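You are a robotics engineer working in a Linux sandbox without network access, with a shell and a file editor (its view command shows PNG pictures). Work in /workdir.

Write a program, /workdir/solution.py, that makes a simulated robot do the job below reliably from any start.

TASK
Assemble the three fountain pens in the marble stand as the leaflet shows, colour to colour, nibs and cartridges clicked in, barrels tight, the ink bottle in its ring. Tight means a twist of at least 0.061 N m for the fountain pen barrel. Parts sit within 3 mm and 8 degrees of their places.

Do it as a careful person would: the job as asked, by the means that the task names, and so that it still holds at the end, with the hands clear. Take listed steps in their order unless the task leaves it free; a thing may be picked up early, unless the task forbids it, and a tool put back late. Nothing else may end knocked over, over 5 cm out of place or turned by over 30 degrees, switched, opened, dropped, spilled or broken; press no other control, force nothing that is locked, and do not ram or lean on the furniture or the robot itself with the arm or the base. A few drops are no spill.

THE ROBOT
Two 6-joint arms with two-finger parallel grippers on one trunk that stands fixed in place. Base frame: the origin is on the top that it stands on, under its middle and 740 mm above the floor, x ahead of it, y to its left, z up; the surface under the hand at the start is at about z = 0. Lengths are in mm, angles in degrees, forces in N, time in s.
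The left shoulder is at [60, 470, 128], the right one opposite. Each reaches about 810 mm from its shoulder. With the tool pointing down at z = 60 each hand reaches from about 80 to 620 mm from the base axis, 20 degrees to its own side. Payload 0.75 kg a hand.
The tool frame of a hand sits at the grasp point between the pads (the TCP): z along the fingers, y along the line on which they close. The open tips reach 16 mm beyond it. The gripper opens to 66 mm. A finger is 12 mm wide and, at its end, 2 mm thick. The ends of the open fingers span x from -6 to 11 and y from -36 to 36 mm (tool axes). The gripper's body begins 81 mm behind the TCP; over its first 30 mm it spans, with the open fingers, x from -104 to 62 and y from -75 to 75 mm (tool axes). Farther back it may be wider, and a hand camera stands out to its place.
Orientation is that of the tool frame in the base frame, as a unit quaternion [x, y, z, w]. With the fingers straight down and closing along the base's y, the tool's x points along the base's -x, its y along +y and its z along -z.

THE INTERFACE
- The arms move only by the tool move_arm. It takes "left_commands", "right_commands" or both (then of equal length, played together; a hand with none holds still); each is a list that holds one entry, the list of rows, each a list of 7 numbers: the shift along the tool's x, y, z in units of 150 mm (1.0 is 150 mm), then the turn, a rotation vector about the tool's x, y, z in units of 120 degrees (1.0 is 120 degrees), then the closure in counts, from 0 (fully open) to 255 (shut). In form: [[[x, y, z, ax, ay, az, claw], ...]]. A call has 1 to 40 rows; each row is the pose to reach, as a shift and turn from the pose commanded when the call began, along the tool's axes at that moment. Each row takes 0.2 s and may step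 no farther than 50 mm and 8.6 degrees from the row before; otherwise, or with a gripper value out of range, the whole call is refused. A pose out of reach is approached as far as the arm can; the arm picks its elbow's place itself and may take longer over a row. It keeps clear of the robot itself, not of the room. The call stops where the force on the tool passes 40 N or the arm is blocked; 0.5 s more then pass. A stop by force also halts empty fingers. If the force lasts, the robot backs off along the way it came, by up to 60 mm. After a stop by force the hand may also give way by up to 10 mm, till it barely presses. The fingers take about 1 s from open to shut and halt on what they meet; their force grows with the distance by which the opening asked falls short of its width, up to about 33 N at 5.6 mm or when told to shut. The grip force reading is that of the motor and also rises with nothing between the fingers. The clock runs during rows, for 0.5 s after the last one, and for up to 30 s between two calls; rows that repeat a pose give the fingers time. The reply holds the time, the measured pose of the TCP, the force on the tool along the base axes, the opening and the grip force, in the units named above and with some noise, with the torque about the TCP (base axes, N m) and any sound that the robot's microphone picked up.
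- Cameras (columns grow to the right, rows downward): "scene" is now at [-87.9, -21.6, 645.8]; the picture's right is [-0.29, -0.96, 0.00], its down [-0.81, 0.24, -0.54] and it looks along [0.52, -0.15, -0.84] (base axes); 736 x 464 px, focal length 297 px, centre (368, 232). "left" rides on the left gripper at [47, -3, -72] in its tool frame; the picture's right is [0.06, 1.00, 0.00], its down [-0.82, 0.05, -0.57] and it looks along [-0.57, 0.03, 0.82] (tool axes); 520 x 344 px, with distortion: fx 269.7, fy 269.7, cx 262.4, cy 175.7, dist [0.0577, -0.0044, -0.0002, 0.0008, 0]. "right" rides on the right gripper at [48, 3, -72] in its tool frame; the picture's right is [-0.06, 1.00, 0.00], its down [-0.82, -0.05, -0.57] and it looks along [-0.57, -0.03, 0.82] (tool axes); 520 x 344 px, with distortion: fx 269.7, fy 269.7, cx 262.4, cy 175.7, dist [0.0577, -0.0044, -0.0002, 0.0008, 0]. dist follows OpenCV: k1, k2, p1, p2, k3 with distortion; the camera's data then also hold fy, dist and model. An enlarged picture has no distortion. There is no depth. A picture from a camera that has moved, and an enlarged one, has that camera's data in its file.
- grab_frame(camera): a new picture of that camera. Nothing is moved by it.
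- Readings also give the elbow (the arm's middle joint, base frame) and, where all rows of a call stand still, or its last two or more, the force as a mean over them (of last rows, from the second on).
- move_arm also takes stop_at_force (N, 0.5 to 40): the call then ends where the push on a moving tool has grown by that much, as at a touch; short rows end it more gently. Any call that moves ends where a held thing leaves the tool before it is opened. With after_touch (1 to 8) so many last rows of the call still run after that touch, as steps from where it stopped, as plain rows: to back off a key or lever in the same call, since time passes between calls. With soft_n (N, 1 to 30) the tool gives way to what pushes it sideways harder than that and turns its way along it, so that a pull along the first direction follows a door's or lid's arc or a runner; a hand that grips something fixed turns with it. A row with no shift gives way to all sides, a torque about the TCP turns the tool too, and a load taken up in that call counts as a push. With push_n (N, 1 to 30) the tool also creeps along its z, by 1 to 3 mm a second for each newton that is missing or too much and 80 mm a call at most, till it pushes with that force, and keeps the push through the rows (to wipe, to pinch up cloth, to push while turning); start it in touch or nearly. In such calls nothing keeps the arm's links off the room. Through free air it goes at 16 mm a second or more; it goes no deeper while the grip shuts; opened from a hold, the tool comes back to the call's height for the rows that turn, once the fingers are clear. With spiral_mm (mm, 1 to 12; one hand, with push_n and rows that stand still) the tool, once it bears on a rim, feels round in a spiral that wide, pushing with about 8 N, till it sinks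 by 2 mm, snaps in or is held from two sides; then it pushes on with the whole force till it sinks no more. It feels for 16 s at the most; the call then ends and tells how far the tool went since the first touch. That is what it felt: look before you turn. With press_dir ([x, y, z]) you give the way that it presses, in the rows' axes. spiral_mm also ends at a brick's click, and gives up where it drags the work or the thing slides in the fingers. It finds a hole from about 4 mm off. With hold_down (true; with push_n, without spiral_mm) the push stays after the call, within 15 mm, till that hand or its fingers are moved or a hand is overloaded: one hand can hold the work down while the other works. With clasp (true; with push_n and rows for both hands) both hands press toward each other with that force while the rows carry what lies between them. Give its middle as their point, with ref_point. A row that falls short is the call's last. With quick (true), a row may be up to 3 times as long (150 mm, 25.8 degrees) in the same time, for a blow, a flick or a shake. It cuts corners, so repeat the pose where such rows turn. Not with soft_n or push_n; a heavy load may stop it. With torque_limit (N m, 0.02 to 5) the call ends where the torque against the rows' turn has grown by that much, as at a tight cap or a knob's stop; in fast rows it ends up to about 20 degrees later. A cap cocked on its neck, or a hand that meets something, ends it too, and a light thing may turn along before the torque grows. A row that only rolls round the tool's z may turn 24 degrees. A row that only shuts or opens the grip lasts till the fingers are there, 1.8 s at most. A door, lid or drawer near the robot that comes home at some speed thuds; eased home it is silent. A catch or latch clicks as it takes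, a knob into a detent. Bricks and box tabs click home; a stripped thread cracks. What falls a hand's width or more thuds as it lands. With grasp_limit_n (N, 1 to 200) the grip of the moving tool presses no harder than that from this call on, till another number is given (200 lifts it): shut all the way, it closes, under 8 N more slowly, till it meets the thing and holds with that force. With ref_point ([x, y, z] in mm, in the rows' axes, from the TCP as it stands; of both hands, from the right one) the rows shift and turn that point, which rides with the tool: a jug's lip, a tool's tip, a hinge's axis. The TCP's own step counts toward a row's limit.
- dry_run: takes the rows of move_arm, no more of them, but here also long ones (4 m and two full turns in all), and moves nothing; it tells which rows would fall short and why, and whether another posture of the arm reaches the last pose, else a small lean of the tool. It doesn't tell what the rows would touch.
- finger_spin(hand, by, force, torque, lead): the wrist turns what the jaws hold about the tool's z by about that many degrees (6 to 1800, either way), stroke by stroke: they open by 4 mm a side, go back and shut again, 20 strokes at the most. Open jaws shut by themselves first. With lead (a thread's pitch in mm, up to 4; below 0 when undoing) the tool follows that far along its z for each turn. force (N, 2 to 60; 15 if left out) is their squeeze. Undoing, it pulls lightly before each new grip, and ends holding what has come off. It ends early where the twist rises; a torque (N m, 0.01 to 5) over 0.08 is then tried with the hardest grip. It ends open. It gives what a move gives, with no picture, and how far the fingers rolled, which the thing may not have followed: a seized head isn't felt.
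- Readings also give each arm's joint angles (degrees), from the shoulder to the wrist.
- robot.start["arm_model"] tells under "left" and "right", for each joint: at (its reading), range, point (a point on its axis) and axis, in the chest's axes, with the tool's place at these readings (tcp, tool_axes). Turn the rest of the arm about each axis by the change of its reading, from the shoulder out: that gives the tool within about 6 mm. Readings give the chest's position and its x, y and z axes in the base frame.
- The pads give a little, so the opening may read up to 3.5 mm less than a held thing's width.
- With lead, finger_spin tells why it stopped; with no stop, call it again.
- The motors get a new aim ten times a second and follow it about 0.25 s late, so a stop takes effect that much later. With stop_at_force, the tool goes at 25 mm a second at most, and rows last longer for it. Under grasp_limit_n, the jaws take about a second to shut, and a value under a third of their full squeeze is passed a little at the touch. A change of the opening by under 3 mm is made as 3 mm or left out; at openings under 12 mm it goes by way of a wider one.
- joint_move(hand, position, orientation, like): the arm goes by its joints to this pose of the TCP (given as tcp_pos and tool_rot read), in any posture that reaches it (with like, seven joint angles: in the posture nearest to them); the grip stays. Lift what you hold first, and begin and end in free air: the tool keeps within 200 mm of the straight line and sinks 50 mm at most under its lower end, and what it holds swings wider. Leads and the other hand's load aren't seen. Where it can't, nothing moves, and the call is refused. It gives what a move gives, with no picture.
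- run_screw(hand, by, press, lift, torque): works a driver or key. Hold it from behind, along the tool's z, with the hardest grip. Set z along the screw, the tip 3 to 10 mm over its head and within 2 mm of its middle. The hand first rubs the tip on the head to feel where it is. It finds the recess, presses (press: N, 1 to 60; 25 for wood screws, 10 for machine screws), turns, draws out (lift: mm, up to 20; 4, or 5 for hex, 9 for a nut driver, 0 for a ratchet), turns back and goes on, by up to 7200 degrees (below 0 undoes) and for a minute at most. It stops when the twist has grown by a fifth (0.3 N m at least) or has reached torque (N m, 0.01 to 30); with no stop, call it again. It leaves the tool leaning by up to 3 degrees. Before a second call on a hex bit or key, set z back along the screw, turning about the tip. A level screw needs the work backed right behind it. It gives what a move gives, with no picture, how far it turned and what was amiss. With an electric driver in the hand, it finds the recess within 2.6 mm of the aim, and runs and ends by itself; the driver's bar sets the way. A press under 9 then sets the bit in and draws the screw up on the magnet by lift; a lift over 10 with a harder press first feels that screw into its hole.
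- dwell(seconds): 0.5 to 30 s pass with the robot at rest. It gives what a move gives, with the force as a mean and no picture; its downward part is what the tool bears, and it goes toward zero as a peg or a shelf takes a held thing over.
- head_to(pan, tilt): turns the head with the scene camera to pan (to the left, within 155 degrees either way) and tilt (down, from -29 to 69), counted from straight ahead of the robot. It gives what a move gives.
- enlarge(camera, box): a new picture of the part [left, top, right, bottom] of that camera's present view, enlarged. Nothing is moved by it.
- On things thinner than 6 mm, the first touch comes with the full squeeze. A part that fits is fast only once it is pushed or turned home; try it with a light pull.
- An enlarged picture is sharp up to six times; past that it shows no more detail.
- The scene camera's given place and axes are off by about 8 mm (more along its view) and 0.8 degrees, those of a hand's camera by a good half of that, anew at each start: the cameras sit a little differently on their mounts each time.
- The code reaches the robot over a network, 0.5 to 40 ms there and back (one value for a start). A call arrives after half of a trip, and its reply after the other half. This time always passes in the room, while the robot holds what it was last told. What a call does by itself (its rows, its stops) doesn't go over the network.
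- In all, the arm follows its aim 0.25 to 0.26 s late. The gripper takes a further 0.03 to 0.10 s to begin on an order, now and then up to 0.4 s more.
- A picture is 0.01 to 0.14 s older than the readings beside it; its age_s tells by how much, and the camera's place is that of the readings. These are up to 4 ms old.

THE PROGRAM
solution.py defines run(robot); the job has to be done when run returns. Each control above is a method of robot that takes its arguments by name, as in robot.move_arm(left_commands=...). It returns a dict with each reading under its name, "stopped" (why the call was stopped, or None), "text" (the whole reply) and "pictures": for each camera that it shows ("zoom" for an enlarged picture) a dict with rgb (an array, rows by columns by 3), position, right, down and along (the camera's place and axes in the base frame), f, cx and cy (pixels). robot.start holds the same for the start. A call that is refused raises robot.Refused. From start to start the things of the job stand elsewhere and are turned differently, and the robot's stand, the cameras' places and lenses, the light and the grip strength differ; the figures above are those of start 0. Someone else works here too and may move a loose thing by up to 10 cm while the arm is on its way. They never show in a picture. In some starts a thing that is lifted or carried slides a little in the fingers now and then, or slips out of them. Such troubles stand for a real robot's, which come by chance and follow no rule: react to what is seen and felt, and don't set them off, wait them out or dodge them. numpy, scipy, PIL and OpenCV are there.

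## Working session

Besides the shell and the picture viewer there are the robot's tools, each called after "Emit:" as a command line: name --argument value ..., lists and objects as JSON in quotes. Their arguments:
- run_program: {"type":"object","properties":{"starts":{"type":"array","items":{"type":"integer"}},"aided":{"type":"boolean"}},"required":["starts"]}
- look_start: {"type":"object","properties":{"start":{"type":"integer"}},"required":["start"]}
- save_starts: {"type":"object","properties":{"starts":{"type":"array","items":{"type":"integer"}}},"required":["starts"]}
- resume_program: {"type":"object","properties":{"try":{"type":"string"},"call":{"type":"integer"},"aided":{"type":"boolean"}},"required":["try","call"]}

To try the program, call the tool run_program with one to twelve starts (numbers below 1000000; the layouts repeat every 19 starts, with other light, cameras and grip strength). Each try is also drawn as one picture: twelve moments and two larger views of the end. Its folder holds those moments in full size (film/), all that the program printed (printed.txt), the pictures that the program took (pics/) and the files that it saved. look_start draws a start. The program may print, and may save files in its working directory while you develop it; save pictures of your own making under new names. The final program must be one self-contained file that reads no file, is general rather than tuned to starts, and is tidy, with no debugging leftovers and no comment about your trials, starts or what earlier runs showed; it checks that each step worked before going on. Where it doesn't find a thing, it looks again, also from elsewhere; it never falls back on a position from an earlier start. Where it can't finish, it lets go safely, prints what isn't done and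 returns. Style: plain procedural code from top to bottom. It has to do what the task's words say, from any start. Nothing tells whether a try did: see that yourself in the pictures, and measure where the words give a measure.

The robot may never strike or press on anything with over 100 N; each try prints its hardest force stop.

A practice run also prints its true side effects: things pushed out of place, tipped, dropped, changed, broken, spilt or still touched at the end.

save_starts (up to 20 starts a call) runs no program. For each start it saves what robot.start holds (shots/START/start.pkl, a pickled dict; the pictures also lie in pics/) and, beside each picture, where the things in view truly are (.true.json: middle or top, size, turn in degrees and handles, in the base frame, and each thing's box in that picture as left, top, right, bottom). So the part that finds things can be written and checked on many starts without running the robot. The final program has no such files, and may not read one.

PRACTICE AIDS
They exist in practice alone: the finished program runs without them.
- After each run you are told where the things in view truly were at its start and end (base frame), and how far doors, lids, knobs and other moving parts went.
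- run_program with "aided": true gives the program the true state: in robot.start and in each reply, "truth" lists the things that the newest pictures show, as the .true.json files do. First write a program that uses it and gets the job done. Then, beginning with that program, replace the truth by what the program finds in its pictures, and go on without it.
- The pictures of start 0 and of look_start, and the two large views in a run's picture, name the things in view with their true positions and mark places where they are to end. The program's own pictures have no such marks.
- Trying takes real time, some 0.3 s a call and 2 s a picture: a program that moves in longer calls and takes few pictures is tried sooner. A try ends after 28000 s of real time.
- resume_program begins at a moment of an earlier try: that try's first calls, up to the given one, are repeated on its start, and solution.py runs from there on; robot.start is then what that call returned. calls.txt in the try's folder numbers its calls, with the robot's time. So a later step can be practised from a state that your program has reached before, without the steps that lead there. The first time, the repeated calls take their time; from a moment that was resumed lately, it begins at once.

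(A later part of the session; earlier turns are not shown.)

Emit:
run_program --starts '[136,137,138,139,140,141,142,143,144,145,165,184]'

```text
start 136: the program ran to its end; ended at 1381 s after 768 calls; force stops 0; side effects: none; picture: runs/050_start136/film.png
truly, at the start (base frame, mm): marble pen stand middle [317.0, -51.0, 24.0], turned 116.0 degrees; fountain pen cap middle [126.0, -17.0, 29.0], turned 93.0 degrees; fountain pen cap middle [107.0, -77.0, 29.0], turned -153.0 degrees; fountain pen cap middle [197.0, 18.0, 29.0], turned -129.0 degrees; ink bottle middle [363.0, -310.0, 27.0], turned 50.0 degrees; nib section middle [183.0, 155.0, 44.0], turned 96.0 degrees; ink cartridge middle [225.0, -310.0, 37.0], turned 90.0 degrees; fountain pen barrel middle [282.0, -265.0, 57.0], turned 90.0 degrees; nib section middle [174.0, 245.0, 44.0], turned 96.0 degrees; ink cartridge middle [225.0, -265.0, 37.0], turned 90.0 degrees; fountain pen barrel middle [282.0, -310.0, 57.0], turned 90.0 degrees; nib section middle [179.0, 200.0, 44.0], turned 96.0 degrees; ink cartridge middle [225.0, -220.0, 37.0], turned 90.0 degrees; fountain pen barrel middle [282.0, -220.0, 57.0], turned 90.0 degrees; letter block middle [313.0, 515.0, 21.0], turned -90.0 degrees; thumb nut middle [405.0, 540.0, 7.0], turned 90.0 degrees
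truly, at the end (base frame, mm): marble pen stand middle [317.0, -51.0, 24.0], turned 116.0 degrees; fountain pen cap middle [346.0, -126.0, 53.0], turned -129.0 degrees; fountain pen cap middle [324.0, -79.0, 53.0], turned -69.0 degrees; fountain pen cap middle [301.0, -32.0, 53.0], turned -9.0 degrees; ink bottle middle [281.0, 23.0, 51.0], turned -45.0 degrees; fountain pen barrel middle [346.0, -126.0, 131.0], turned -158.0 degrees; fountain pen barrel middle [324.0, -79.0, 131.0], turned -159.0 degrees; fountain pen barrel middle [301.0, -32.0, 131.0], turned 156.0 degrees; letter block middle [247.0, 465.0, 21.0], turned -90.0 degrees; letter block middle [247.0, 515.0, 21.0], turned -90.0 degrees; letter block middle [313.0, 515.0, 21.0], turned -90.0 degrees; blue type tray middle [280.0, 490.0, 6.0], turned -90.0 degrees; thumb nut middle [405.0, 540.0, 7.0], turned 90.0 degrees; cartridge holder middle [254.0, -267.0, 16.0], turned -90.0 degrees; header stamp block middle [265.0, 720.0, 32.0], turned -90.0 degrees; nib holder middle [149.0, 197.0, 27.0], turned -84.0 degrees
The three pens and the bottle are in the stand.

start 137: the program ran to its end; ended at 1357 s after 775 calls; force stops 0; side effects: none; picture: runs/050_start137/film.png
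truly, at the start (base frame, mm): marble pen stand middle [249.0, -50.0, 24.0], turned -76.0 degrees; fountain pen cap middle [420.0, 187.0, 29.0], turned 98.0 degrees; fountain pen cap middle [374.0, -113.0, 29.0], turned 140.0 degrees; fountain pen cap middle [327.0, 163.0, 29.0], turned -118.0 degrees; ink bottle middle [82.0, -39.0, 27.0], turned -5.0 degrees; nib section middle [184.0, 138.0, 44.0], turned 85.0 degrees; ink cartridge middle [266.0, -309.0, 37.0], turned 74.0 degrees; fountain pen barrel middle [333.0, -281.0, 57.0], turned 74.0 degrees; nib section middle [193.0, 228.0, 44.0], turned 85.0 degrees; ink cartridge middle [278.0, -265.0, 37.0], turned 74.0 degrees; fountain pen barrel middle [321.0, -324.0, 57.0], turned 74.0 degrees; nib section middle [188.0, 183.0, 44.0], turned 85.0 degrees; ink cartridge middle [290.0, -222.0, 37.0], turned 74.0 degrees; fountain pen barrel middle [345.0, -238.0, 57.0], turned 74.0 degrees; nib holder middle [159.0, 186.0, 27.0], turned -95.0 degrees; fountain pen leaflet middle [570.0, -110.0, 133.0], turned -89.0 degrees
truly, at the end (base frame, mm): marble pen stand middle [249.0, -50.0, 24.0], turned -76.0 degrees; fountain pen cap middle [236.0, 29.0, 53.0], turned 44.0 degrees; fountain pen cap middle [248.0, -22.0, 53.0], turned 102.0 degrees; fountain pen cap middle [261.0, -72.0, 53.0], turned 160.0 degrees; ink bottle middle [269.0, -129.0, 51.0], turned -22.0 degrees; fountain pen barrel middle [236.0, 29.0, 131.0], turned 27.0 degrees; fountain pen barrel middle [248.0, -22.0, 131.0], turned 12.0 degrees; ink cartridge middle [261.0, -72.0, 111.0], turned 24.0 degrees; fountain pen barrel middle [261.0, -72.0, 131.0], turned -5.0 degrees; letter block middle [247.0, 465.0, 21.0], turned -90.0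 degrees; letter block middle [247.0, 515.0, 21.0], turned -90.0 degrees; letter block middle [313.0, 515.0, 21.0], turned -90.0 degrees; blue type tray middle [280.0, 490.0, 6.0], turned -90.0 degrees; thumb nut middle [405.0, 540.0, 7.0], turned 90.0 degrees; cartridge holder middle [307.0, -274.0, 16.0], turned -106.0 degrees; header stamp block middle [265.0, 720.0, 32.0], turned -90.0 degrees
The three pens and the bottle are in the stand.

start 138: the program ran to its end; ended at 1401 s after 780 calls; force stops 0; side effects: none; picture: runs/050_start138/film.png
truly, at the start (base frame, mm): marble pen stand middle [302.0, -43.0, 24.0], turned 148.0 degrees; fountain pen cap middle [107.0, -26.0, 29.0], turned -50.0 degrees; fountain pen cap middle [131.0, 69.0, 29.0], turned 30.0 degrees; fountain pen cap middle [388.0, 142.0, 29.0], turned -58.0 degrees; ink bottle middle [318.0, -198.0, 27.0], turned 5.0 degrees; nib section middle [283.0, 126.0, 44.0], turned 96.0 degrees; ink cartridge middle [141.0, -322.0, 37.0], turned 98.0 degrees; fountain pen barrel middle [191.0, -269.0, 57.0], turned 98.0 degrees; nib section middle [273.0, 216.0, 44.0], turned 96.0 degrees; ink cartridge middle [135.0, -278.0, 37.0], turned 98.0 degrees; fountain pen barrel middle [197.0, -314.0, 57.0], turned 98.0 degrees; nib section middle [278.0, 171.0, 44.0], turned 96.0 degrees; ink cartridge middle [128.0, -233.0, 37.0], turned 98.0 degrees; fountain pen barrel middle [184.0, -225.0, 57.0], turned 98.0 degrees; letter block middle [313.0, 515.0, 21.0], turned -90.0 degrees; thumb nut middle [405.0, 540.0, 7.0], turned 90.0 degrees
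truly, at the end (base frame, mm): marble pen stand middle [302.0, -43.0, 24.0], turned 148.0 degrees; fountain pen cap middle [367.0, -90.0, 53.0], turned 83.0 degrees; fountain pen cap middle [323.0, -63.0, 53.0], turned 144.0 degrees; fountain pen cap middle [279.0, -36.0, 53.0], turned -96.0 degrees; ink bottle middle [233.0, 0.0, 51.0], turned -131.0 degrees; fountain pen barrel middle [367.0, -90.0, 131.0], turned -118.0 degrees; fountain pen barrel middle [323.0, -63.0, 131.0], turned -117.0 degrees; fountain pen barrel middle [279.0, -36.0, 131.0], turned 64.0 degrees; letter block middle [247.0, 465.0, 21.0], turned -90.0 degrees; letter block middle [247.0, 515.0, 21.0], turned -90.0 degrees; letter block middle [313.0, 515.0, 21.0], turned -90.0 degrees; blue type tray middle [280.0, 490.0, 6.0], turned -90.0 degrees; thumb nut middle [405.0, 540.0, 7.0], turned 90.0 degrees; cartridge holder middle [164.0, -274.0, 16.0], turned -81.0 degrees; header stamp block middle [265.0, 720.0, 32.0], turned -90.0 degrees; clamp frame middle [370.0, 720.0, 18.0], turned -90.0 degrees
The three pens and the bottle are in the stand.

start 139: the program ran to its end; ended at 1463 s after 838 calls; force stops 0; side effects: none; picture: runs/050_start139/film.png
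truly, at the start (base frame, mm): marble pen stand middle [320.0, -11.0, 24.0], turned 26.0 degrees; fountain pen cap middle [93.0, -14.0, 29.0], turned 170.0 degrees; fountain pen cap middle [167.0, 142.0, 29.0], turned 51.0 degrees; fountain pen cap middle [104.0, 174.0, 29.0], turned 157.0 degrees; ink bottle middle [216.0, -159.0, 27.0], turned -53.0 degrees; nib section middle [363.0, 172.0, 44.0], turned 70.0 degrees; fountain pen barrel middle [272.0, -305.0, 57.0], turned 100.0 degrees; nib section middle [393.0, 257.0, 44.0], turned 70.0 degrees; fountain pen barrel middle [280.0, -349.0, 57.0], turned 100.0 degrees; nib section middle [378.0, 214.0, 44.0], turned 70.0 degrees; fountain pen barrel middle [265.0, -261.0, 57.0], turned 100.0 degrees; letter block middle [313.0, 515.0, 21.0], turned -90.0 degrees; thumb nut middle [405.0, 540.0, 7.0], turned 90.0 degrees; cartridge holder middle [246.0, -310.0, 16.0], turned -80.0 degrees; letter block middle [247.0, 465.0, 21.0], turned -90.0 degrees; blue type tray middle [280.0, 490.0, 6.0], turned -90.0 degrees
truly, at the end (base frame, mm): marble pen stand middle [320.0, -11.0, 24.0], turned 26.0 degrees; fountain pen cap middle [246.0, -41.0, 53.0], turned -35.0 degrees; fountain pen cap middle [292.0, -18.0, 53.0], turned 82.0 degrees; fountain pen cap middle [339.0, 5.0, 53.0], turned -158.0 degrees; ink bottle middle [394.0, 25.0, 51.0], turned -116.0 degrees; fountain pen barrel middle [246.0, -41.0, 131.0], turned -114.0 degrees; nib section middle [292.0, -18.0, 72.0], turned -104.0 degrees; fountain pen barrel middle [292.0, -18.0, 131.0], turned -58.0 degrees; nib section middle [339.0, 5.0, 72.0], turned -28.0 degrees; fountain pen barrel middle [339.0, 5.0, 131.0], turned 36.0 degrees; letter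 block middle [247.0, 465.0, 21.0], turned -90.0 degrees; letter block middle [247.0, 515.0, 21.0], turned -90.0 degrees; letter block middle [313.0, 515.0, 21.0], turned -90.0 degrees; blue type tray middle [280.0, 490.0, 6.0], turned -90.0 degrees; cartridge holder middle [246.0, -310.0, 16.0], turned -80.0 degrees; thumb nut middle [405.0, 540.0, 7.0], turned 90.0 degrees
The three pens and the bottle are in the stand.

start 140: the program ran to its end; ended at 1393 s after 778 calls; force stops 0; side effects: none; picture: runs/050_start140/film.png
truly, at the start (base frame, mm): marble pen stand middle [250.0, 0.0, 24.0], turned -100.0 degrees; fountain pen cap middle [361.0, 302.0, 29.0], turned -108.0 degrees; fountain pen cap middle [338.0, 5.0, 29.0], turned -27.0 degrees; fountain pen cap middle [349.0, 174.0, 29.0], turned -178.0 degrees; ink bottle middle [364.0, -108.0, 27.0], turned -169.0 degrees; nib section middle [254.0, 197.0, 44.0], turned 74.0 degrees; fountain pen barrel middle [302.0, -238.0, 57.0], turned 84.0 degrees; nib section middle [278.0, 284.0, 44.0], turned 74.0 degrees; fountain pen barrel middle [297.0, -282.0, 57.0], turned 84.0 degrees; nib section middle [266.0, 241.0, 44.0], turned 74.0 degrees; fountain pen barrel middle [307.0, -193.0, 57.0], turned 84.0 degrees; cartridge holder middle [275.0, -235.0, 16.0], turned -96.0 degrees; fountain pen leaflet middle [586.0, 26.0, 133.0], turned -89.0 degrees; nib holder middle [237.0, 249.0, 27.0], turned -106.0 degrees
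truly, at the end (base frame, mm): marble pen stand middle [250.0, 0.0, 24.0], turned -100.0 degrees; fountain pen cap middle [269.0, 78.0, 53.0], turned 136.0 degrees; fountain pen cap middle [260.0, 26.0, 53.0], turned -162.0 degrees; fountain pen cap middle [252.0, -25.0, 53.0], turned 75.0 degrees; ink bottle middle [236.0, -80.0, 51.0], turned -163.0 degrees; fountain pen barrel middle [269.0, 78.0, 131.0], turned -19.0 degrees; fountain pen barrel middle [260.0, 26.0, 131.0], turned 43.0 degrees; fountain pen barrel middle [252.0, -25.0, 131.0], turned 2.0 degrees; letter block middle [247.0, 515.0, 21.0], turned -90.0 degrees; letter block middle [247.0, 565.0, 21.0], turned -90.0 degrees; letter block middle [313.0, 565.0, 21.0], turned -90.0 degrees; blue type tray middle [280.0, 540.0, 6.0], turned -90.0 degrees; nib holder middle [237.0, 249.0, 27.0], turned -106.0 degrees; thumb nut middle [405.0, 590.0, 7.0], turned 90.0 degrees; cartridge holder middle [275.0, -235.0, 16.0], turned -96.0 degrees; header stamp block middle [265.0, 770.0, 32.0], turned -90.0 degrees
The three pens and the bottle are in the stand.

start 141: the program ran to its end; ended at 1415 s after 792 calls; force stops 0; side effects: none; picture: runs/050_start141/film.png
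truly, at the start (base frame, mm): marble pen stand middle [200.0, 41.0, 24.0], turned -175.0 degrees; fountain pen cap middle [156.0, -115.0, 29.0], turned 96.0 degrees; fountain pen cap middle [330.0, 142.0, 29.0], turned 47.0 degrees; fountain pen cap middle [254.0, -96.0, 29.0], turned 135.0 degrees; ink bottle middle [384.0, -103.0, 27.0], turned 16.0 degrees; nib section middle [257.0, 152.0, 44.0], turned 99.0 degrees; ink cartridge middle [328.0, -289.0, 37.0], turned 125.0 degrees; fountain pen barrel middle [348.0, -220.0, 57.0], turned 125.0 degrees; nib section middle [243.0, 241.0, 44.0], turned 99.0 degrees; ink cartridge middle [302.0, -252.0, 37.0], turned 125.0 degrees; fountain pen barrel middle [374.0, -256.0, 57.0], turned 125.0 degrees; nib section middle [250.0, 196.0, 44.0], turned 99.0 degrees; ink cartridge middle [276.0, -216.0, 37.0], turned 125.0 degrees; fountain pen barrel middle [322.0, -183.0, 57.0], turned 125.0 degrees; letter block middle [313.0, 515.0, 21.0], turned -90.0 degrees; thumb nut middle [405.0, 540.0, 7.0], turned 90.0 degrees
truly, at the end (base frame, mm): marble pen stand middle [200.0, 41.0, 24.0], turned -175.0 degrees; fountain pen cap middle [176.0, 34.0, 53.0], turned -58.0 degrees; ink bottle middle [118.0, 34.0, 51.0], turned 65.0 degrees; fountain pen barrel middle [280.0, 42.0, 131.0], turned 64.0 degrees; fountain pen barrel middle [228.0, 38.0, 131.0], turned 146.0 degrees; fountain pen barrel middle [176.0, 34.0, 131.0], turned -6.0 degrees; letter block middle [247.0, 465.0, 21.0], turned -90.0 degrees; letter block middle [247.0, 515.0, 21.0], turned -90.0 degrees; letter block middle [313.0, 515.0, 21.0], turned -90.0 degrees; blue type tray middle [280.0, 490.0, 6.0], turned -90.0 degrees; thumb nut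 middle [405.0, 540.0, 7.0], turned 90.0 degrees; header stamp block middle [265.0, 720.0, 32.0], turned -90.0 degrees; cartridge holder middle [326.0, -235.0, 16.0], turned -55.0 degrees; nib holder middle [220.0, 192.0, 27.0], turned -81.0 degrees; clamp frame middle [370.0, 720.0, 18.0], turned -90.0 degrees; frame rest middle [370.0, 720.0, 7.0], turned -90.0 degrees
The three pens and the bottle are in the stand.

start 142: the program ran to its end; ended at 1421 s after 832 calls; force stops 0; side effects: none; picture: runs/050_start142/film.png
truly, at the start (base frame, mm): marble pen stand middle [308.0, -1.0, 24.0], turned -179.0 degrees; fountain pen cap middle [416.0, 278.0, 29.0], turned 144.0 degrees; fountain pen cap middle [394.0, -101.0, 29.0], turned -80.0 degrees; fountain pen cap middle [366.0, 73.0, 29.0], turned -4.0 degrees; ink bottle middle [129.0, -71.0, 27.0], turned 171.0 degrees; nib section middle [190.0, 159.0, 44.0], turned 110.0 degrees; ink cartridge middle [281.0, -236.0, 37.0], turned 106.0 degrees; fountain pen barrel middle [324.0, -177.0, 57.0], turned 106.0 degrees; nib section middle [159.0, 243.0, 44.0], turned 110.0 degrees; ink cartridge middle [269.0, -192.0, 37.0], turned 106.0 degrees; fountain pen barrel middle [336.0, -220.0, 57.0], turned 106.0 degrees; nib section middle [174.0, 201.0, 44.0], turned 110.0 degrees; ink cartridge middle [257.0, -149.0, 37.0], turned 106.0 degrees; fountain pen barrel middle [312.0, -133.0, 57.0], turned 106.0 degrees; cartridge holder middle [298.0, -184.0, 16.0], turned -74.0 degrees; nib holder middle [146.0, 191.0, 27.0], turned -70.0 degrees
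truly, at the end (base frame, mm): marble pen stand middle [308.0, -1.0, 24.0], turned -179.0 degrees; fountain pen cap middle [388.0, -5.0, 53.0], turned 58.0 degrees; fountain pen cap middle [336.0, -6.0, 53.0], turned -120.0 degrees; fountain pen cap middle [284.0, -7.0, 53.0], turned 179.0 degrees; ink bottle middle [226.0, -2.0, 51.0], turned 39.0 degrees; fountain pen barrel middle [388.0, -5.0, 131.0], turned 72.0 degrees; fountain pen barrel middle [336.0, -6.0, 131.0], turned 123.0 degrees; fountain pen barrel middle [284.0, -7.0, 131.0], turned -45.0 degrees; letter block middle [247.0, 465.0, 21.0], turned -90.0 degrees; letter block middle [247.0, 515.0, 21.0], turned -90.0 degrees; letter block middle [313.0, 515.0, 21.0], turned -90.0 degrees; blue type tray middle [280.0, 490.0, 6.0], turned -90.0 degrees; thumb nut middle [405.0, 540.0, 7.0], turned 90.0 degrees; header stamp block middle [265.0, 720.0, 32.0], turned -90.0 degrees; nib holder middle [146.0, 191.0, 27.0], turned -70.0 degrees; clamp frame middle [370.0, 720.0, 18.0], turned -90.0 degrees
The three pens and the bottle are in the stand.

start 143: the program ran to its end; ended at 1396 s after 794 calls; force stops 0; side effects: none; picture: runs/050_start143/film.png
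truly, at the start (base frame, mm): marble pen stand middle [310.0, -4.0, 24.0], turned -2.0 degrees; fountain pen cap middle [347.0, 164.0, 29.0], turned 56.0 degrees; fountain pen cap middle [176.0, -79.0, 29.0], turned -22.0 degrees; fountain pen cap middle [251.0, -132.0, 29.0], turned 53.0 degrees; ink bottle middle [311.0, -398.0, 27.0], turned 84.0 degrees; nib section middle [227.0, 165.0, 44.0], turned 76.0 degrees; ink cartridge middle [332.0, -214.0, 37.0], turned 76.0 degrees; fountain pen barrel middle [398.0, -184.0, 57.0], turned 76.0 degrees; nib section middle [249.0, 252.0, 44.0], turned 76.0 degrees; ink cartridge middle [343.0, -170.0, 37.0], turned 76.0 degrees; fountain pen barrel middle [387.0, -228.0, 57.0], turned 76.0 degrees; nib section middle [238.0, 209.0, 44.0], turned 76.0 degrees; ink cartridge middle [353.0, -127.0, 37.0], turned 76.0 degrees; fountain pen barrel middle [409.0, -140.0, 57.0], turned 76.0 degrees; nib holder middle [209.0, 216.0, 27.0], turned -104.0 degrees; fountain pen leaflet middle [583.0, -43.0, 133.0], turned -81.0 degrees
truly, at the end (base frame, mm): marble pen stand middle [310.0, -4.0, 24.0], turned -2.0 degrees; fountain pen cap middle [230.0, 5.0, 53.0], turned 113.0 degrees; fountain pen cap middle [282.0, 3.0, 53.0], turned -7.0 degrees; fountain pen cap middle [334.0, 1.0, 53.0], turned -7.0 degrees; ink bottle middle [392.0, -7.0, 51.0], turned -85.0 degrees; nib section middle [230.0, 5.0, 72.0], turned 129.0 degrees; fountain pen barrel middle [230.0, 5.0, 131.0], turned -36.0 degrees; fountain pen barrel middle [282.0, 3.0, 131.0], turned -20.0 degrees; ink cartridge middle [334.0, 1.0, 111.0], turned 69.0 degrees; fountain pen barrel middle [334.0, 1.0, 131.0], turned 144.0 degrees; letter block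 middle [247.0, 465.0, 21.0], turned -90.0 degrees; letter block middle [247.0, 515.0, 21.0], turned -90.0 degrees; letter block middle [313.0, 515.0, 21.0], turned -90.0 degrees; blue type tray middle [280.0, 490.0, 6.0], turned -90.0 degrees; thumb nut middle [405.0, 540.0, 7.0], turned 90.0 degrees; nib holder middle [209.0, 216.0, 27.0], turned -104.0 degrees
The three pens and the bottle are in the stand.

start 144: the program ran to its end; ended at 1416 s after 798 calls; force stops 0; side effects: none; picture: runs/050_start144/film.png
truly, at the start (base frame, mm): marble pen stand middle [256.0, -27.0, 24.0], turned 174.0 degrees; fountain pen cap middle [220.0, -150.0, 29.0], turned -180.0 degrees; fountain pen cap middle [65.0, 97.0, 29.0], turned -160.0 degrees; fountain pen cap middle [368.0, -133.0, 29.0], turned -156.0 degrees; ink bottle middle [366.0, 149.0, 27.0], turned 146.0 degrees; nib section middle [245.0, 92.0, 44.0], turned 70.0 degrees; ink cartridge middle [206.0, -399.0, 37.0], turned 80.0 degrees; fountain pen barrel middle [270.0, -365.0, 57.0], turned 80.0 degrees; nib section middle [275.0, 177.0, 44.0], turned 70.0 degrees; ink cartridge middle [214.0, -355.0, 37.0], turned 80.0 degrees; fountain pen barrel middle [262.0, -409.0, 57.0], turned 80.0 degrees; nib section middle [260.0, 135.0, 44.0], turned 70.0 degrees; ink cartridge middle [222.0, -311.0, 37.0], turned 80.0 degrees; fountain pen barrel middle [278.0, -321.0, 57.0], turned 80.0 degrees; thumb nut middle [405.0, 490.0, 7.0], turned 90.0 degrees; letter block middle [313.0, 465.0, 21.0], turned -90.0 degrees
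truly, at the end (base frame, mm): marble pen stand middle [256.0, -27.0, 24.0], turned 174.0 degrees; fountain pen cap middle [231.0, -30.0, 53.0], turned 52.0 degrees; ink bottle middle [175.0, -19.0, 51.0], turned 112.0 degrees; fountain pen barrel middle [335.0, -41.0, 131.0], turned -112.0 degrees; fountain pen barrel middle [283.0, -35.0, 131.0], turned -127.0 degrees; fountain pen barrel middle [231.0, -30.0, 131.0], turned -109.0 degrees; letter block middle [247.0, 465.0, 21.0], turned -90.0 degrees; letter block middle [247.0, 415.0, 21.0], turned -90.0 degrees; letter block middle [313.0, 465.0, 21.0], turned -90.0 degrees; blue type tray middle [280.0, 440.0, 6.0], turned -90.0 degrees; cartridge holder middle [243.0, -360.0, 16.0], turned -100.0 degrees; thumb nut middle [405.0, 490.0, 7.0], turned 90.0 degrees; header stamp block middle [265.0, 670.0, 32.0], turned -90.0 degrees; clamp frame middle [370.0, 670.0, 18.0], turned -90.0 degrees; frame rest middle [370.0, 670.0, 7.0], turned -90.0 degrees; nib holder middle [232.0, 145.0, 27.0], turned -110.0 degrees
The three pens and the bottle are in the stand.

start 145: the program ran to its end; ended at 1326 s after 765 calls; force stops 0; side effects: none; picture: runs/050_start145/film.png
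truly, at the start (base frame, mm): marble pen stand middle [286.0, -131.0, 24.0], turned 0.0 degrees; fountain pen cap middle [417.0, 45.0, 29.0], turned -170.0 degrees; fountain pen cap middle [362.0, 247.0, 29.0], turned -23.0 degrees; fountain pen cap middle [302.0, -25.0, 29.0], turned -165.0 degrees; ink bottle middle [334.0, 78.0, 27.0], turned -155.0 degrees; nib section middle [231.0, 67.0, 44.0], turned 88.0 degrees; ink cartridge middle [124.0, -306.0, 37.0], turned 60.0 degrees; fountain pen barrel middle [196.0, -295.0, 57.0], turned 60.0 degrees; nib section middle [235.0, 157.0, 44.0], turned 88.0 degrees; ink cartridge middle [146.0, -267.0, 37.0], turned 60.0 degrees; fountain pen barrel middle [173.0, -334.0, 57.0], turned 60.0 degrees; nib section middle [233.0, 112.0, 44.0], turned 88.0 degrees; ink cartridge middle [169.0, -228.0, 37.0], turned 60.0 degrees; fountain pen barrel middle [218.0, -256.0, 57.0], turned 60.0 degrees; letter block middle [313.0, 515.0, 21.0], turned -90.0 degrees; thumb nut middle [405.0, 540.0, 7.0], turned 90.0 degrees
truly, at the end (base frame, mm): marble pen stand middle [286.0, -131.0, 24.0], turned 0.0 degrees; fountain pen cap middle [206.0, -124.0, 53.0], turned 177.0 degrees; fountain pen cap middle [258.0, -124.0, 53.0], turned -121.0 degrees; fountain pen cap middle [310.0, -125.0, 53.0], turned 177.0 degrees; ink bottle middle [368.0, -131.0, 51.0], turned -33.0 degrees; fountain pen barrel middle [206.0, -124.0, 131.0], turned 104.0 degrees; fountain pen barrel middle [258.0, -124.0, 131.0], turned -55.0 degrees; fountain pen barrel middle [310.0, -125.0, 131.0], turned 59.0 degrees; letter block middle [247.0, 465.0, 21.0], turned -90.0 degrees; letter block middle [247.0, 515.0, 21.0], turned -90.0 degrees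; letter block middle [313.0, 515.0, 21.0], turned -90.0 degrees; blue type tray middle [280.0, 490.0, 6.0], turned -90.0 degrees; thumb nut middle [405.0, 540.0, 7.0], turned 90.0 degrees; cartridge holder middle [173.0, -282.0, 16.0], turned -120.0 degrees; header stamp block middle [265.0, 720.0, 32.0], turned -90.0 degrees; clamp frame middle [370.0, 720.0, 18.0], turned -90.0 degrees
The three pens and the bottle are in the stand.

start 165: the program ran to its end; ended at 1538 s after 830 calls; force stops 0; side effects: none; picture: runs/050_start165/film.png
truly, at the start (base frame, mm): marble pen stand middle [28.0, -204.0, 24.0], turned -81.0 degrees; fountain pen cap middle [505.0, 180.0, 29.0], turned 24.0 degrees; fountain pen cap middle [281.0, -127.0, 29.0], turned -62.0 degrees; fountain pen cap middle [255.0, 25.0, 29.0], turned -19.0 degrees; ink bottle middle [269.0, -39.0, 27.0], turned 45.0 degrees; nib section middle [267.0, 175.0, 44.0], turned 77.0 degrees; ink cartridge middle [269.0, -318.0, 37.0], turned 103.0 degrees; fountain pen barrel middle [314.0, -261.0, 57.0], turned 103.0 degrees; nib section middle [287.0, 263.0, 44.0], turned 77.0 degrees; fountain pen barrel middle [324.0, -305.0, 57.0], turned 103.0 degrees; nib section middle [277.0, 219.0, 44.0], turned 77.0 degrees; fountain pen barrel middle [303.0, -217.0, 57.0], turned 103.0 degrees; letter block middle [313.0, 515.0, 21.0], turned -90.0 degrees; thumb nut middle [405.0, 540.0, 7.0], turned 90.0 degrees; letter block middle [247.0, 465.0, 21.0], turned -90.0 degrees; blue type tray middle [280.0, 490.0, 6.0], turned -90.0 degrees
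truly, at the end (base frame, mm): marble pen stand middle [28.0, -204.0, 24.0], turned -81.0 degrees; fountain pen cap middle [21.0, -125.0, 53.0], turned -86.0 degrees; fountain pen cap middle [30.0, -176.0, 53.0], turned -85.0 degrees; fountain pen cap middle [38.0, -227.0, 53.0], turned 37.0 degrees; ink bottle middle [41.0, -285.0, 51.0], turned -90.0 degrees; fountain pen barrel middle [21.0, -124.0, 131.0], turned 3.0 degrees; fountain pen barrel middle [30.0, -176.0, 131.0], turned 78.0 degrees; fountain pen barrel middle [38.0, -227.0, 131.0], turned 67.0 degrees; letter block middle [247.0, 465.0, 21.0], turned -90.0 degrees; letter block middle [247.0, 515.0, 21.0], turned -90.0 degrees; letter block middle [313.0, 515.0, 21.0], turned -90.0 degrees; blue type tray middle [280.0, 490.0, 6.0], turned -90.0 degrees; thumb nut middle [405.0, 540.0, 7.0], turned 90.0 degrees; cartridge holder middle [287.0, -267.0, 16.0], turned -77.0 degrees; nib holder middle [248.0, 225.0, 27.0], turned -103.0 degrees; header stamp block middle [265.0, 720.0, 32.0], turned -90.0 degrees
bottle: the bottle is not where it was
The three pens and the bottle are in the stand.

start 184: the program ran to its end; ended at 1471 s after 807 calls; force stops 0; side effects: none; picture: runs/050_start184/film.png
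truly, at the start (base frame, mm): marble pen stand middle [28.0, -204.0, 24.0], turned -81.0 degrees; fountain pen cap middle [505.0, 180.0, 29.0], turned 24.0 degrees; fountain pen cap middle [281.0, -127.0, 29.0], turned -62.0 degrees; fountain pen cap middle [255.0, 25.0, 29.0], turned -19.0 degrees; ink bottle middle [269.0, -39.0, 27.0], turned 45.0 degrees; nib section middle [267.0, 175.0, 44.0], turned 77.0 degrees; ink cartridge middle [269.0, -318.0, 37.0], turned 103.0 degrees; fountain pen barrel middle [314.0, -261.0, 57.0], turned 103.0 degrees; nib section middle [287.0, 263.0, 44.0], turned 77.0 degrees; ink cartridge middle [258.0, -274.0, 37.0], turned 103.0 degrees; fountain pen barrel middle [324.0, -305.0, 57.0], turned 103.0 degrees; nib section middle [277.0, 219.0, 44.0], turned 77.0 degrees; ink cartridge middle [248.0, -231.0, 37.0], turned 103.0 degrees; fountain pen barrel middle [303.0, -217.0, 57.0], turned 103.0 degrees; letter block middle [313.0, 515.0, 21.0], turned -90.0 degrees; thumb nut middle [405.0, 540.0, 7.0], turned 90.0 degrees
truly, at the end (base frame, mm): marble pen stand middle [28.0, -204.0, 24.0], turned -81.0 degrees; fountain pen cap middle [21.0, -124.0, 53.0], turned -86.0 degrees; fountain pen cap middle [29.0, -176.0, 53.0], turned -85.0 degrees; fountain pen cap middle [38.0, -227.0, 53.0], turned 39.0 degrees; ink bottle middle [41.0, -285.0, 51.0], turned -142.0 degrees; fountain pen barrel middle [21.0, -124.0, 131.0], turned 3.0 degrees; fountain pen barrel middle [29.0, -176.0, 131.0], turned 80.0 degrees; nib section middle [38.0, -227.0, 72.0], turned 162.0 degrees; fountain pen barrel middle [38.0, -227.0, 131.0], turned -22.0 degrees; letter block middle [247.0, 465.0, 21.0], turned -90.0 degrees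; letter block middle [247.0, 515.0, 21.0], turned -90.0 degrees; letter block middle [313.0, 515.0, 21.0], turned -90.0 degrees; blue type tray middle [280.0, 490.0, 6.0], turned -90.0 degrees; thumb nut middle [405.0, 540.0, 7.0], turned 90.0 degrees; cartridge holder middle [287.0, -268.0, 16.0], turned -77.0 degrees; nib holder middle [248.0, 225.0, 27.0], turned -103.0 degrees
The three pens and the bottle are in the stand.
```

```bash
cd /workdir; python3 nm.py 050
```

```text
050_start139 blue barrel lowered 4
050_start142 yellow barrel lowered 2
050_start144 red barrel lowered 2
050_start165 [774] PRINT bottle: the bottle is not where it was
stand 144 [(0.46, '050_start165', '3'), (0.48, '050_start138', '3')]
cap 221 [(0.6, '050_start142', '79'), (0.63, '050_start139', '71')]
load 161 [(0.72, '050_start165', '11'), (0.73, '050_start136', '78')]
nib 108 [(0.45, '050_start165', '38'), (0.48, '050_start184', '38')]
cartridge 108 [(0.63, '050_start138', '47'), (0.78, '050_start138', '43')]
barrel 216 [(0.7, '050_start141', '73'), (0.72, '050_start136', '65')]
bottle 38 [(0.1, '050_start165', '83'), (0.82, '050_start137', '82')]
{': snap': 72}
torque 180 216.5 277 turned 1125 1190 36
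```

```bash
cd /workdir && ls && wc -l src/*.py && cat build.sh && mkdir -p src_ctx10 && cp src/*.py src_ctx10/ && ls runs | tail -15
```

```text
__pycache__
ba.py
build.sh
c1.py
c2.py
conf.txt
d1.py
d2.py
ed.py
exp.py
f1.py
fr.py
h1.py
hb.py
hb2.py
hb3.py
hb4.py
hp.py
k1.py
k2.py
k3.py
kin.py
kin2.py
kin3.py
kin4.py
lay.py
lg.py
lib.py
lw.py
lw2.py
m1.py
m2.py
m3.py
m4.py
m5.py
m6.py
m7.py
mont.py
mv.py
nm.py
p1.py
p2.py
p3.py
pics
runs
s1.py
s2.py
shapes0.py
shots
solution.py
src
src_ctx2
src_ctx3
src_ctx4
src_ctx5
src_ctx6
src_ctx7
src_ctx8
src_ctx9
st.py
start0
sv.py
t1.py
t2.py
t3.py
t4.py
t5.py
t6.py
t7.py
tmp
tr.sh
vis0.py
xlib.py
z1.py
    74 src/a_geometry.py
   171 src/b_shapes.py
   214 src/c_fit.py
   187 src/d_arm.py
   172 src/dbg.py
   127 src/e_look.py
   138 src/f_plan.py
   163 src/g_find.py
    68 src/h_hands.py
   172 src/i_ready.py
   260 src/j_work.py
    91 src/k_job.py
    62 src/x0.py
     8 src/x1.py
    13 src/x2.py
    16 src/x3.py
    44 src/x4.py
    21 src/x5.py
     8 src/x6.py
  2009 total
#!/bin/sh
cd /workdir/src; cat [a-k]_*.py "$@" > ../solution.py; python3 -m py_compile ../solution.py
047_start74
048_start74
049_start70
050_start136
050_start137
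050_start138
050_start139
050_start140
050_start141
050_start142
050_start143
050_start144
050_start145
050_start165
050_start184
```

```bash
cd /workdir && cat tr.sh; ls runs/050_start139 | head -30; grep -n -i "barrel" runs/050_start139/trace.txt | head -80
```

```text
#!/bin/sh
# compact view of a trace: tr.sh RUN from to [width]
awk -F'[][]' -v a=${2:-0} -v b=${3:-99999} '$2>=a && $2<=b' "$1/trace.txt" | grep -v -e saved -e "misses" | sed -e 's/np.float64//g' -e 's/  */ /g' -e 's/\[ /[/g' -e 's/ \]/]/g' | cut -c1-${4:-150}
calls.txt
cell_blue_barrel.pkl
cell_blue_cap.pkl
cell_blue_cartridge.pkl
cell_blue_nib.pkl
cell_bottle.pkl
cell_end.pkl
cell_red_barrel.pkl
cell_red_cap.pkl
cell_red_cartridge.pkl
cell_red_nib.pkl
cell_yellow_barrel.pkl
cell_yellow_cap.pkl
cell_yellow_cartridge.pkl
cell_yellow_nib.pkl
film
film.png
fit_001.jpg
fit_002.jpg
fit_003.jpg
fit_004.jpg
fit_005.jpg
fit_006.jpg
fit_007.jpg
fit_008.jpg
fit_009.jpg
fit_010.jpg
fit_011.jpg
fit_012.jpg
fit_013.jpg
151:[410] saved red_barrel
152:[410] === red barrel t=674 real 575
154:[414]   look #58 red barrel m0.95 L80 moved [ 0.4 -1.5  0.4] lean [-0.4 -0.4] yaw 0.0 
156:[418]   look #59 red barrel m0.96 L87 moved [ 0.1  0.  -0.3] lean [-0.4 -0.5] yaw -0.0 
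163:[451]   look #62 red barrel m0.91 L131 moved [1.6 1.5 0.1] lean [0.5 0.1] yaw -0.2 
165:[454]   look #63 red barrel m0.76 L130 moved [0.3 0.4 0.7] lean [-0.7 -0.6] yaw 0.0 
166:[458]   look #64 red barrel m0.75 L136 moved [ 0.2 -0.2 -0.3] lean [-0.8 -0.6] yaw 0.1 
172:[517]   look #65 red barrel m0.94 L131 moved [-1.9 -0.9 -3.4] lean [-0.5 -0.2] yaw 0.1 
173:[517] saved blue_barrel
174:[517] === blue barrel t=879 real 678
176:[521]   look #66 blue barrel m0.96 L80 moved [-1.7  0.1  0.8] lean [-0.6  0. ] yaw 0.0 
178:[525]   look #67 blue barrel m0.95 L86 moved [ 0.2  0.3 -0.7] lean [-0.6  0. ] yaw 0.1 
197:[601]   look #79 blue barrel m0.87 L122 moved [ 0.9  2.  -0.7] lean [0.6 0. ] yaw -0.2 
199:[604]   look #80 blue barrel m0.92 L127 moved [-0.   0.1 -0.6] lean [0.5 0. ] yaw 0.0 
200:[608]   look #81 blue barrel m0.87 L135 moved [ 0.3 -0.3 -0.1] lean [0.6 0.1] yaw 0.1 
206:[668]   look #82 blue barrel m0.86 L129 moved [-1.4 -0.5 -2.5] lean [0.1 0. ] yaw 0.1 
207:[668] saved yellow_barrel
208:[668] === yellow barrel t=1145 real 845
210:[672]   look #83 yellow barrel m0.99 L101 moved [ 0.5 -0.9 -0.1] lean [-0.1 -0.8] yaw 0.1 
212:[676]   look #84 yellow barrel m1.00 L107 moved [ 0.1  0.1 -0.5] lean [-0.2 -0.8] yaw 0.1 
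219:[709]   look #87 yellow barrel m0.88 L159 moved [-0.8  0.8  1. ] lean [-0.5 -0.3] yaw 0.2 
221:[712]   look #88 yellow barrel m0.85 L156 moved [ 0.7  0.6 -0.5] lean [ 0.2 -0.6] yaw -0.0 
222:[716]   look #89 yellow barrel m0.84 L162 moved [ 0.  -0.6  0.1] lean [ 0.9 -1.8] yaw 0.1 
233:[800]   look #90 yellow barrel m0.89 L160 moved [-0.2 -1.1 -2.5] lean [-0.2 -1.1] yaw 0.1 
```

```bash
cd /workdir && sed -n 174,235p runs/050_start139/trace.txt | sed -e 's/np.float64//g' -e 's/  */ /g' | cut -c1-190; cat runs/050_start139/printed.txt | tail -5
```

```text
[517] === blue barrel t=879 real 678
[517] plan_grasp right around 0 tilt 0 cost 0.2
[521] look #66 blue barrel m0.96 L80 moved [-1.7 0.1 0.8] lean [-0.6 0. ] yaw 0.0 
[521] plan_grasp right around 0 tilt 0 cost 0.2
[525] look #67 blue barrel m0.95 L86 moved [ 0.2 0.3 -0.7] lean [-0.6 0. ] yaw 0.1 
[531] creep left 0.7: -1.3,-0.1,-1 -0.4,0.6,-0 -0.1,-0.1,0 -0.2,-0.4,1 -0.1,-0.2,-1
[533] side_view off [ 0. 16. 4.] worth 209
[536] look #68 blue cap m0.82 L241 moved [0.4 1. 0.1] lean [ 0.4 -0.1] yaw 0.2 
[537] load #69 m0.93 tip moved [-0.1 -0.4 0.1] turn [ 0.4 0.1 -0. ] 
[553] creep left 14.1: 0.2,1.1,2 -0.4,0.5,-2 -1.9,-0.3,0 -0.2,0.6,-1 -0.6,-0.3,-2 0.6,0.1,1 0.5,-0.5,0 0.7,0.3,1 0.0,-0.1,-1 -0.3,-0.6,2 0.2,0.1,1 0.6,-0.6,-1 0.1,-1.6,-2 -0.6,-1.2,-5 -1.5,-
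[556] lower [-1.3 -0. 11. -0.9 1.2 0.6] F [-4. -6.6 8.2] w 14.4 g 33
[560] look #71 blue cap m0.63 L123 moved [-0.3 0.6 0.4] lean [ 0.3 -0.1] yaw 0.0 
[561] load #72 m0.93 tip moved [-1.5 0.9 -0.1] turn [-0.9 -1.7 -0. ] 
[568] creep left 13.7: -1.1,2.6,-1 -1.1,-0.9,-2 -0.8,-0.8,0 -0.2,-0.4,-3 -1.2,-2.3,-5 -1.1,-1.0,-8
[571] lower [-0.6 -0. 10.7 -0.8 1.2 0.4] F [-2.9 -7.7 8.9] w 14.4 g 32
[575] look #74 blue cap m0.68 L108 moved [-0.1 -0.4 -0.6] lean [ 0.2 -0.1] yaw 0.1 
[576] load #75 m0.79 tip moved [-1.6 0.8 -0.1] turn [-0.9 -2.1 -0.2] 
[582] creep left 14.4: -1.4,1.0,-1 0.5,-0.4,1 0.4,-0.3,-2 -0.9,-1.5,-3 -1.9,-1.8,-6
[585] lower [-2.5 -0.3 11.4 -0.7 1.2 0.2] F [ 2.7 5.3 14.5] w 14.4 g 33
[589] look #77 blue cap m0.75 L97 moved [-0.3 -0.1 0.1] lean [ 0.2 -0.1] yaw -0.1 
[590] load #78 m0.89 tip moved [-0.7 -0.1 -0.2] turn [ 0.1 -0.6 0. ] 
[596] creep left 14.5: -0.7,-0.4,-1 0.0,0.5,0 0.0,-0.0,-0 -0.4,-1.3,-3 -1.0,-2.4,-6
[597] lower [ 0.6 0.6 5.1 -0.1 0.3 0.3] F [-3.1 -6.9 -0.6] w 14.4 g 33
[601] look #79 blue barrel m0.87 L122 moved [ 0.9 2. -0.7] lean [0.6 0. ] yaw -0.2 
[601] choose_stroke ('right', 0, np.int64(300))
[604] look #80 blue barrel m0.92 L127 moved [-0. 0.1 -0.6] lean [0.5 0. ] yaw 0.0 
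[608] look #81 blue barrel m0.87 L135 moved [ 0.3 -0.3 -0.1] lean [0.6 0.1] yaw 0.1 
[614] creep left -1.8: 0.1,0.2,-1 -0.3,-1.0,1 0.1,0.0,1 -0.1,-0.3,-2 0.1,0.4,2
[623] stroke False 40:50 40:80 40:90 40:38 40:49 40:52 40:49 25:35 z 156.9 F [ 8. 14.3 3.7] w 14.6 g 24
[636] stroke False 40:52 40:37 40:44 40:52 40:32 40:46 40:67 25:27 z 158.3 F [ 9. 16.5 2.4] w 14.4 g 24
[649] stroke False 40:92 40:65 40:54 40:29 40:26 40:66 40:63 25:55 z 158.5 F [-0.1 -0.3 -1.2] w 14.6 g 24
[664] stroke True 40:47 40:74 40:25 40:35 10:39 10:104 10:142 10:195 10:193 10:151 z 157.4 F [ 8.4 16.5 5.6] w 14.6 g 23
[668] look #82 blue barrel m0.86 L129 moved [-1.4 -0.5 -2.5] lean [0.1 0. ] yaw 0.1 
[668] saved yellow_barrel
[668] === yellow barrel t=1145 real 845
[668] plan_grasp right around 90 tilt -15 cost 1.0
[672] look #83 yellow barrel m0.99 L101 moved [ 0.5 -0.9 -0.1] lean [-0.1 -0.8] yaw 0.1 
[672] plan_grasp right around 90 tilt -15 cost 1.0
[676] look #84 yellow barrel m1.00 L107 moved [ 0.1 0.1 -0.5] lean [-0.2 -0.8] yaw 0.1 
[682] creep left -0.5: -1.9,-0.2,-1 0.4,1.5,0 0.0,0.6,0 0.4,-1.1,-1 -0.6,-0.8,0
[684] side_view off [0. 0. 4.] worth 206
[686] look #85 yellow cap m0.81 L240 moved [ 0.5 -0.1 0.3] lean [-0.1 -0. ] yaw -0.1 
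[687] load #86 m0.82 tip moved [ 0.1 1.3 -0.2] turn [-1.5 -0.1 0.5] 
[703] creep left 13.3: 0.2,1.0,-0 -0.3,0.4,-1 -0.4,0.7,2 -0.6,-0.2,0 -0.3,0.5,-2 0.6,-0.9,-2 0.8,-0.7,2 1.5,1.0,2 0.7,-0.6,-2 -0.0,-1.6,0 -0.7,0.9,-0 -0.6,1.2,-1 -1.3,-0.8,-1 -1.5,-2.3,-4 -1
[705] lower [ 1. -0.3 2.2 0.3 -0.2 -0. ] F [2.1 3.3 5.2] w 14.6 g 33
[709] look #87 yellow barrel m0.88 L159 moved [-0.8 0.8 1. ] lean [-0.5 -0.3] yaw 0.2 
[709] choose_stroke ('right', -16, np.int64(135))
[712] look #88 yellow barrel m0.85 L156 moved [ 0.7 0.6 -0.5] lean [ 0.2 -0.6] yaw -0.0 
[716] look #89 yellow barrel m0.84 L162 moved [ 0. -0.6 0.1] lean [ 0.9 -1.8] yaw 0.1 
[722] creep left -0.3: -0.1,0.1,-3 -0.6,1.0,3 -0.0,0.5,-0 -0.2,0.6,1 -0.8,0.4,1
[727] stroke False 40:54 40:79 40:92 20:67 z 159.2 F [ -7. -16.6 -5.2] w 14.6 g 23
[735] stroke False 40:53 40:45 40:81 20:82 z 160.0 F [ -7.8 -16.5 -1.8] w 14.6 g 24
[743] stroke False 40:30 40:37 40:51 20:64 z 159.1 F [ -6.8 -16.9 -4.9] w 14.6 g 24
[751] stroke False 40:47 40:53 40:70 20:67 z 158.9 F [ -7.2 -17.4 -1.1] w 14.6 g 24
[759] stroke False 40:34 40:52 40:78 20:89 z 158.6 F [ -6. -15.3 -4.9] w 14.6 g 24
[767] stroke False 40:52 40:69 40:82 20:65 z 157.6 F [ -5.8 -17.5 -5.2] w 14.6 g 27
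[775] stroke False 40:35 40:66 40:71 20:102 z 157.1 F [ -7.8 -17.3 -5.2] w 14.6 g 27
[787] stroke False 40:95 40:26 10:73 10:74 10:43 10:30 10:62 10:86 z 157.0 F [ -7.3 -17.3 -4.5] w 14.6 g 25
[796] stroke True 10:80 10:108 10:208 10:217 10:141 z 157.6 F [11.3 15.3 2.1] w 14.4 g 27
[800] look #90 yellow barrel m0.89 L160 moved [-0.2 -1.1 -2.5] lean [-0.2 -1.1] yaw 0.1 
[800] saved bottle
[800] === bottle t=1388 real 958
The three pens and the bottle are in the stand.
```

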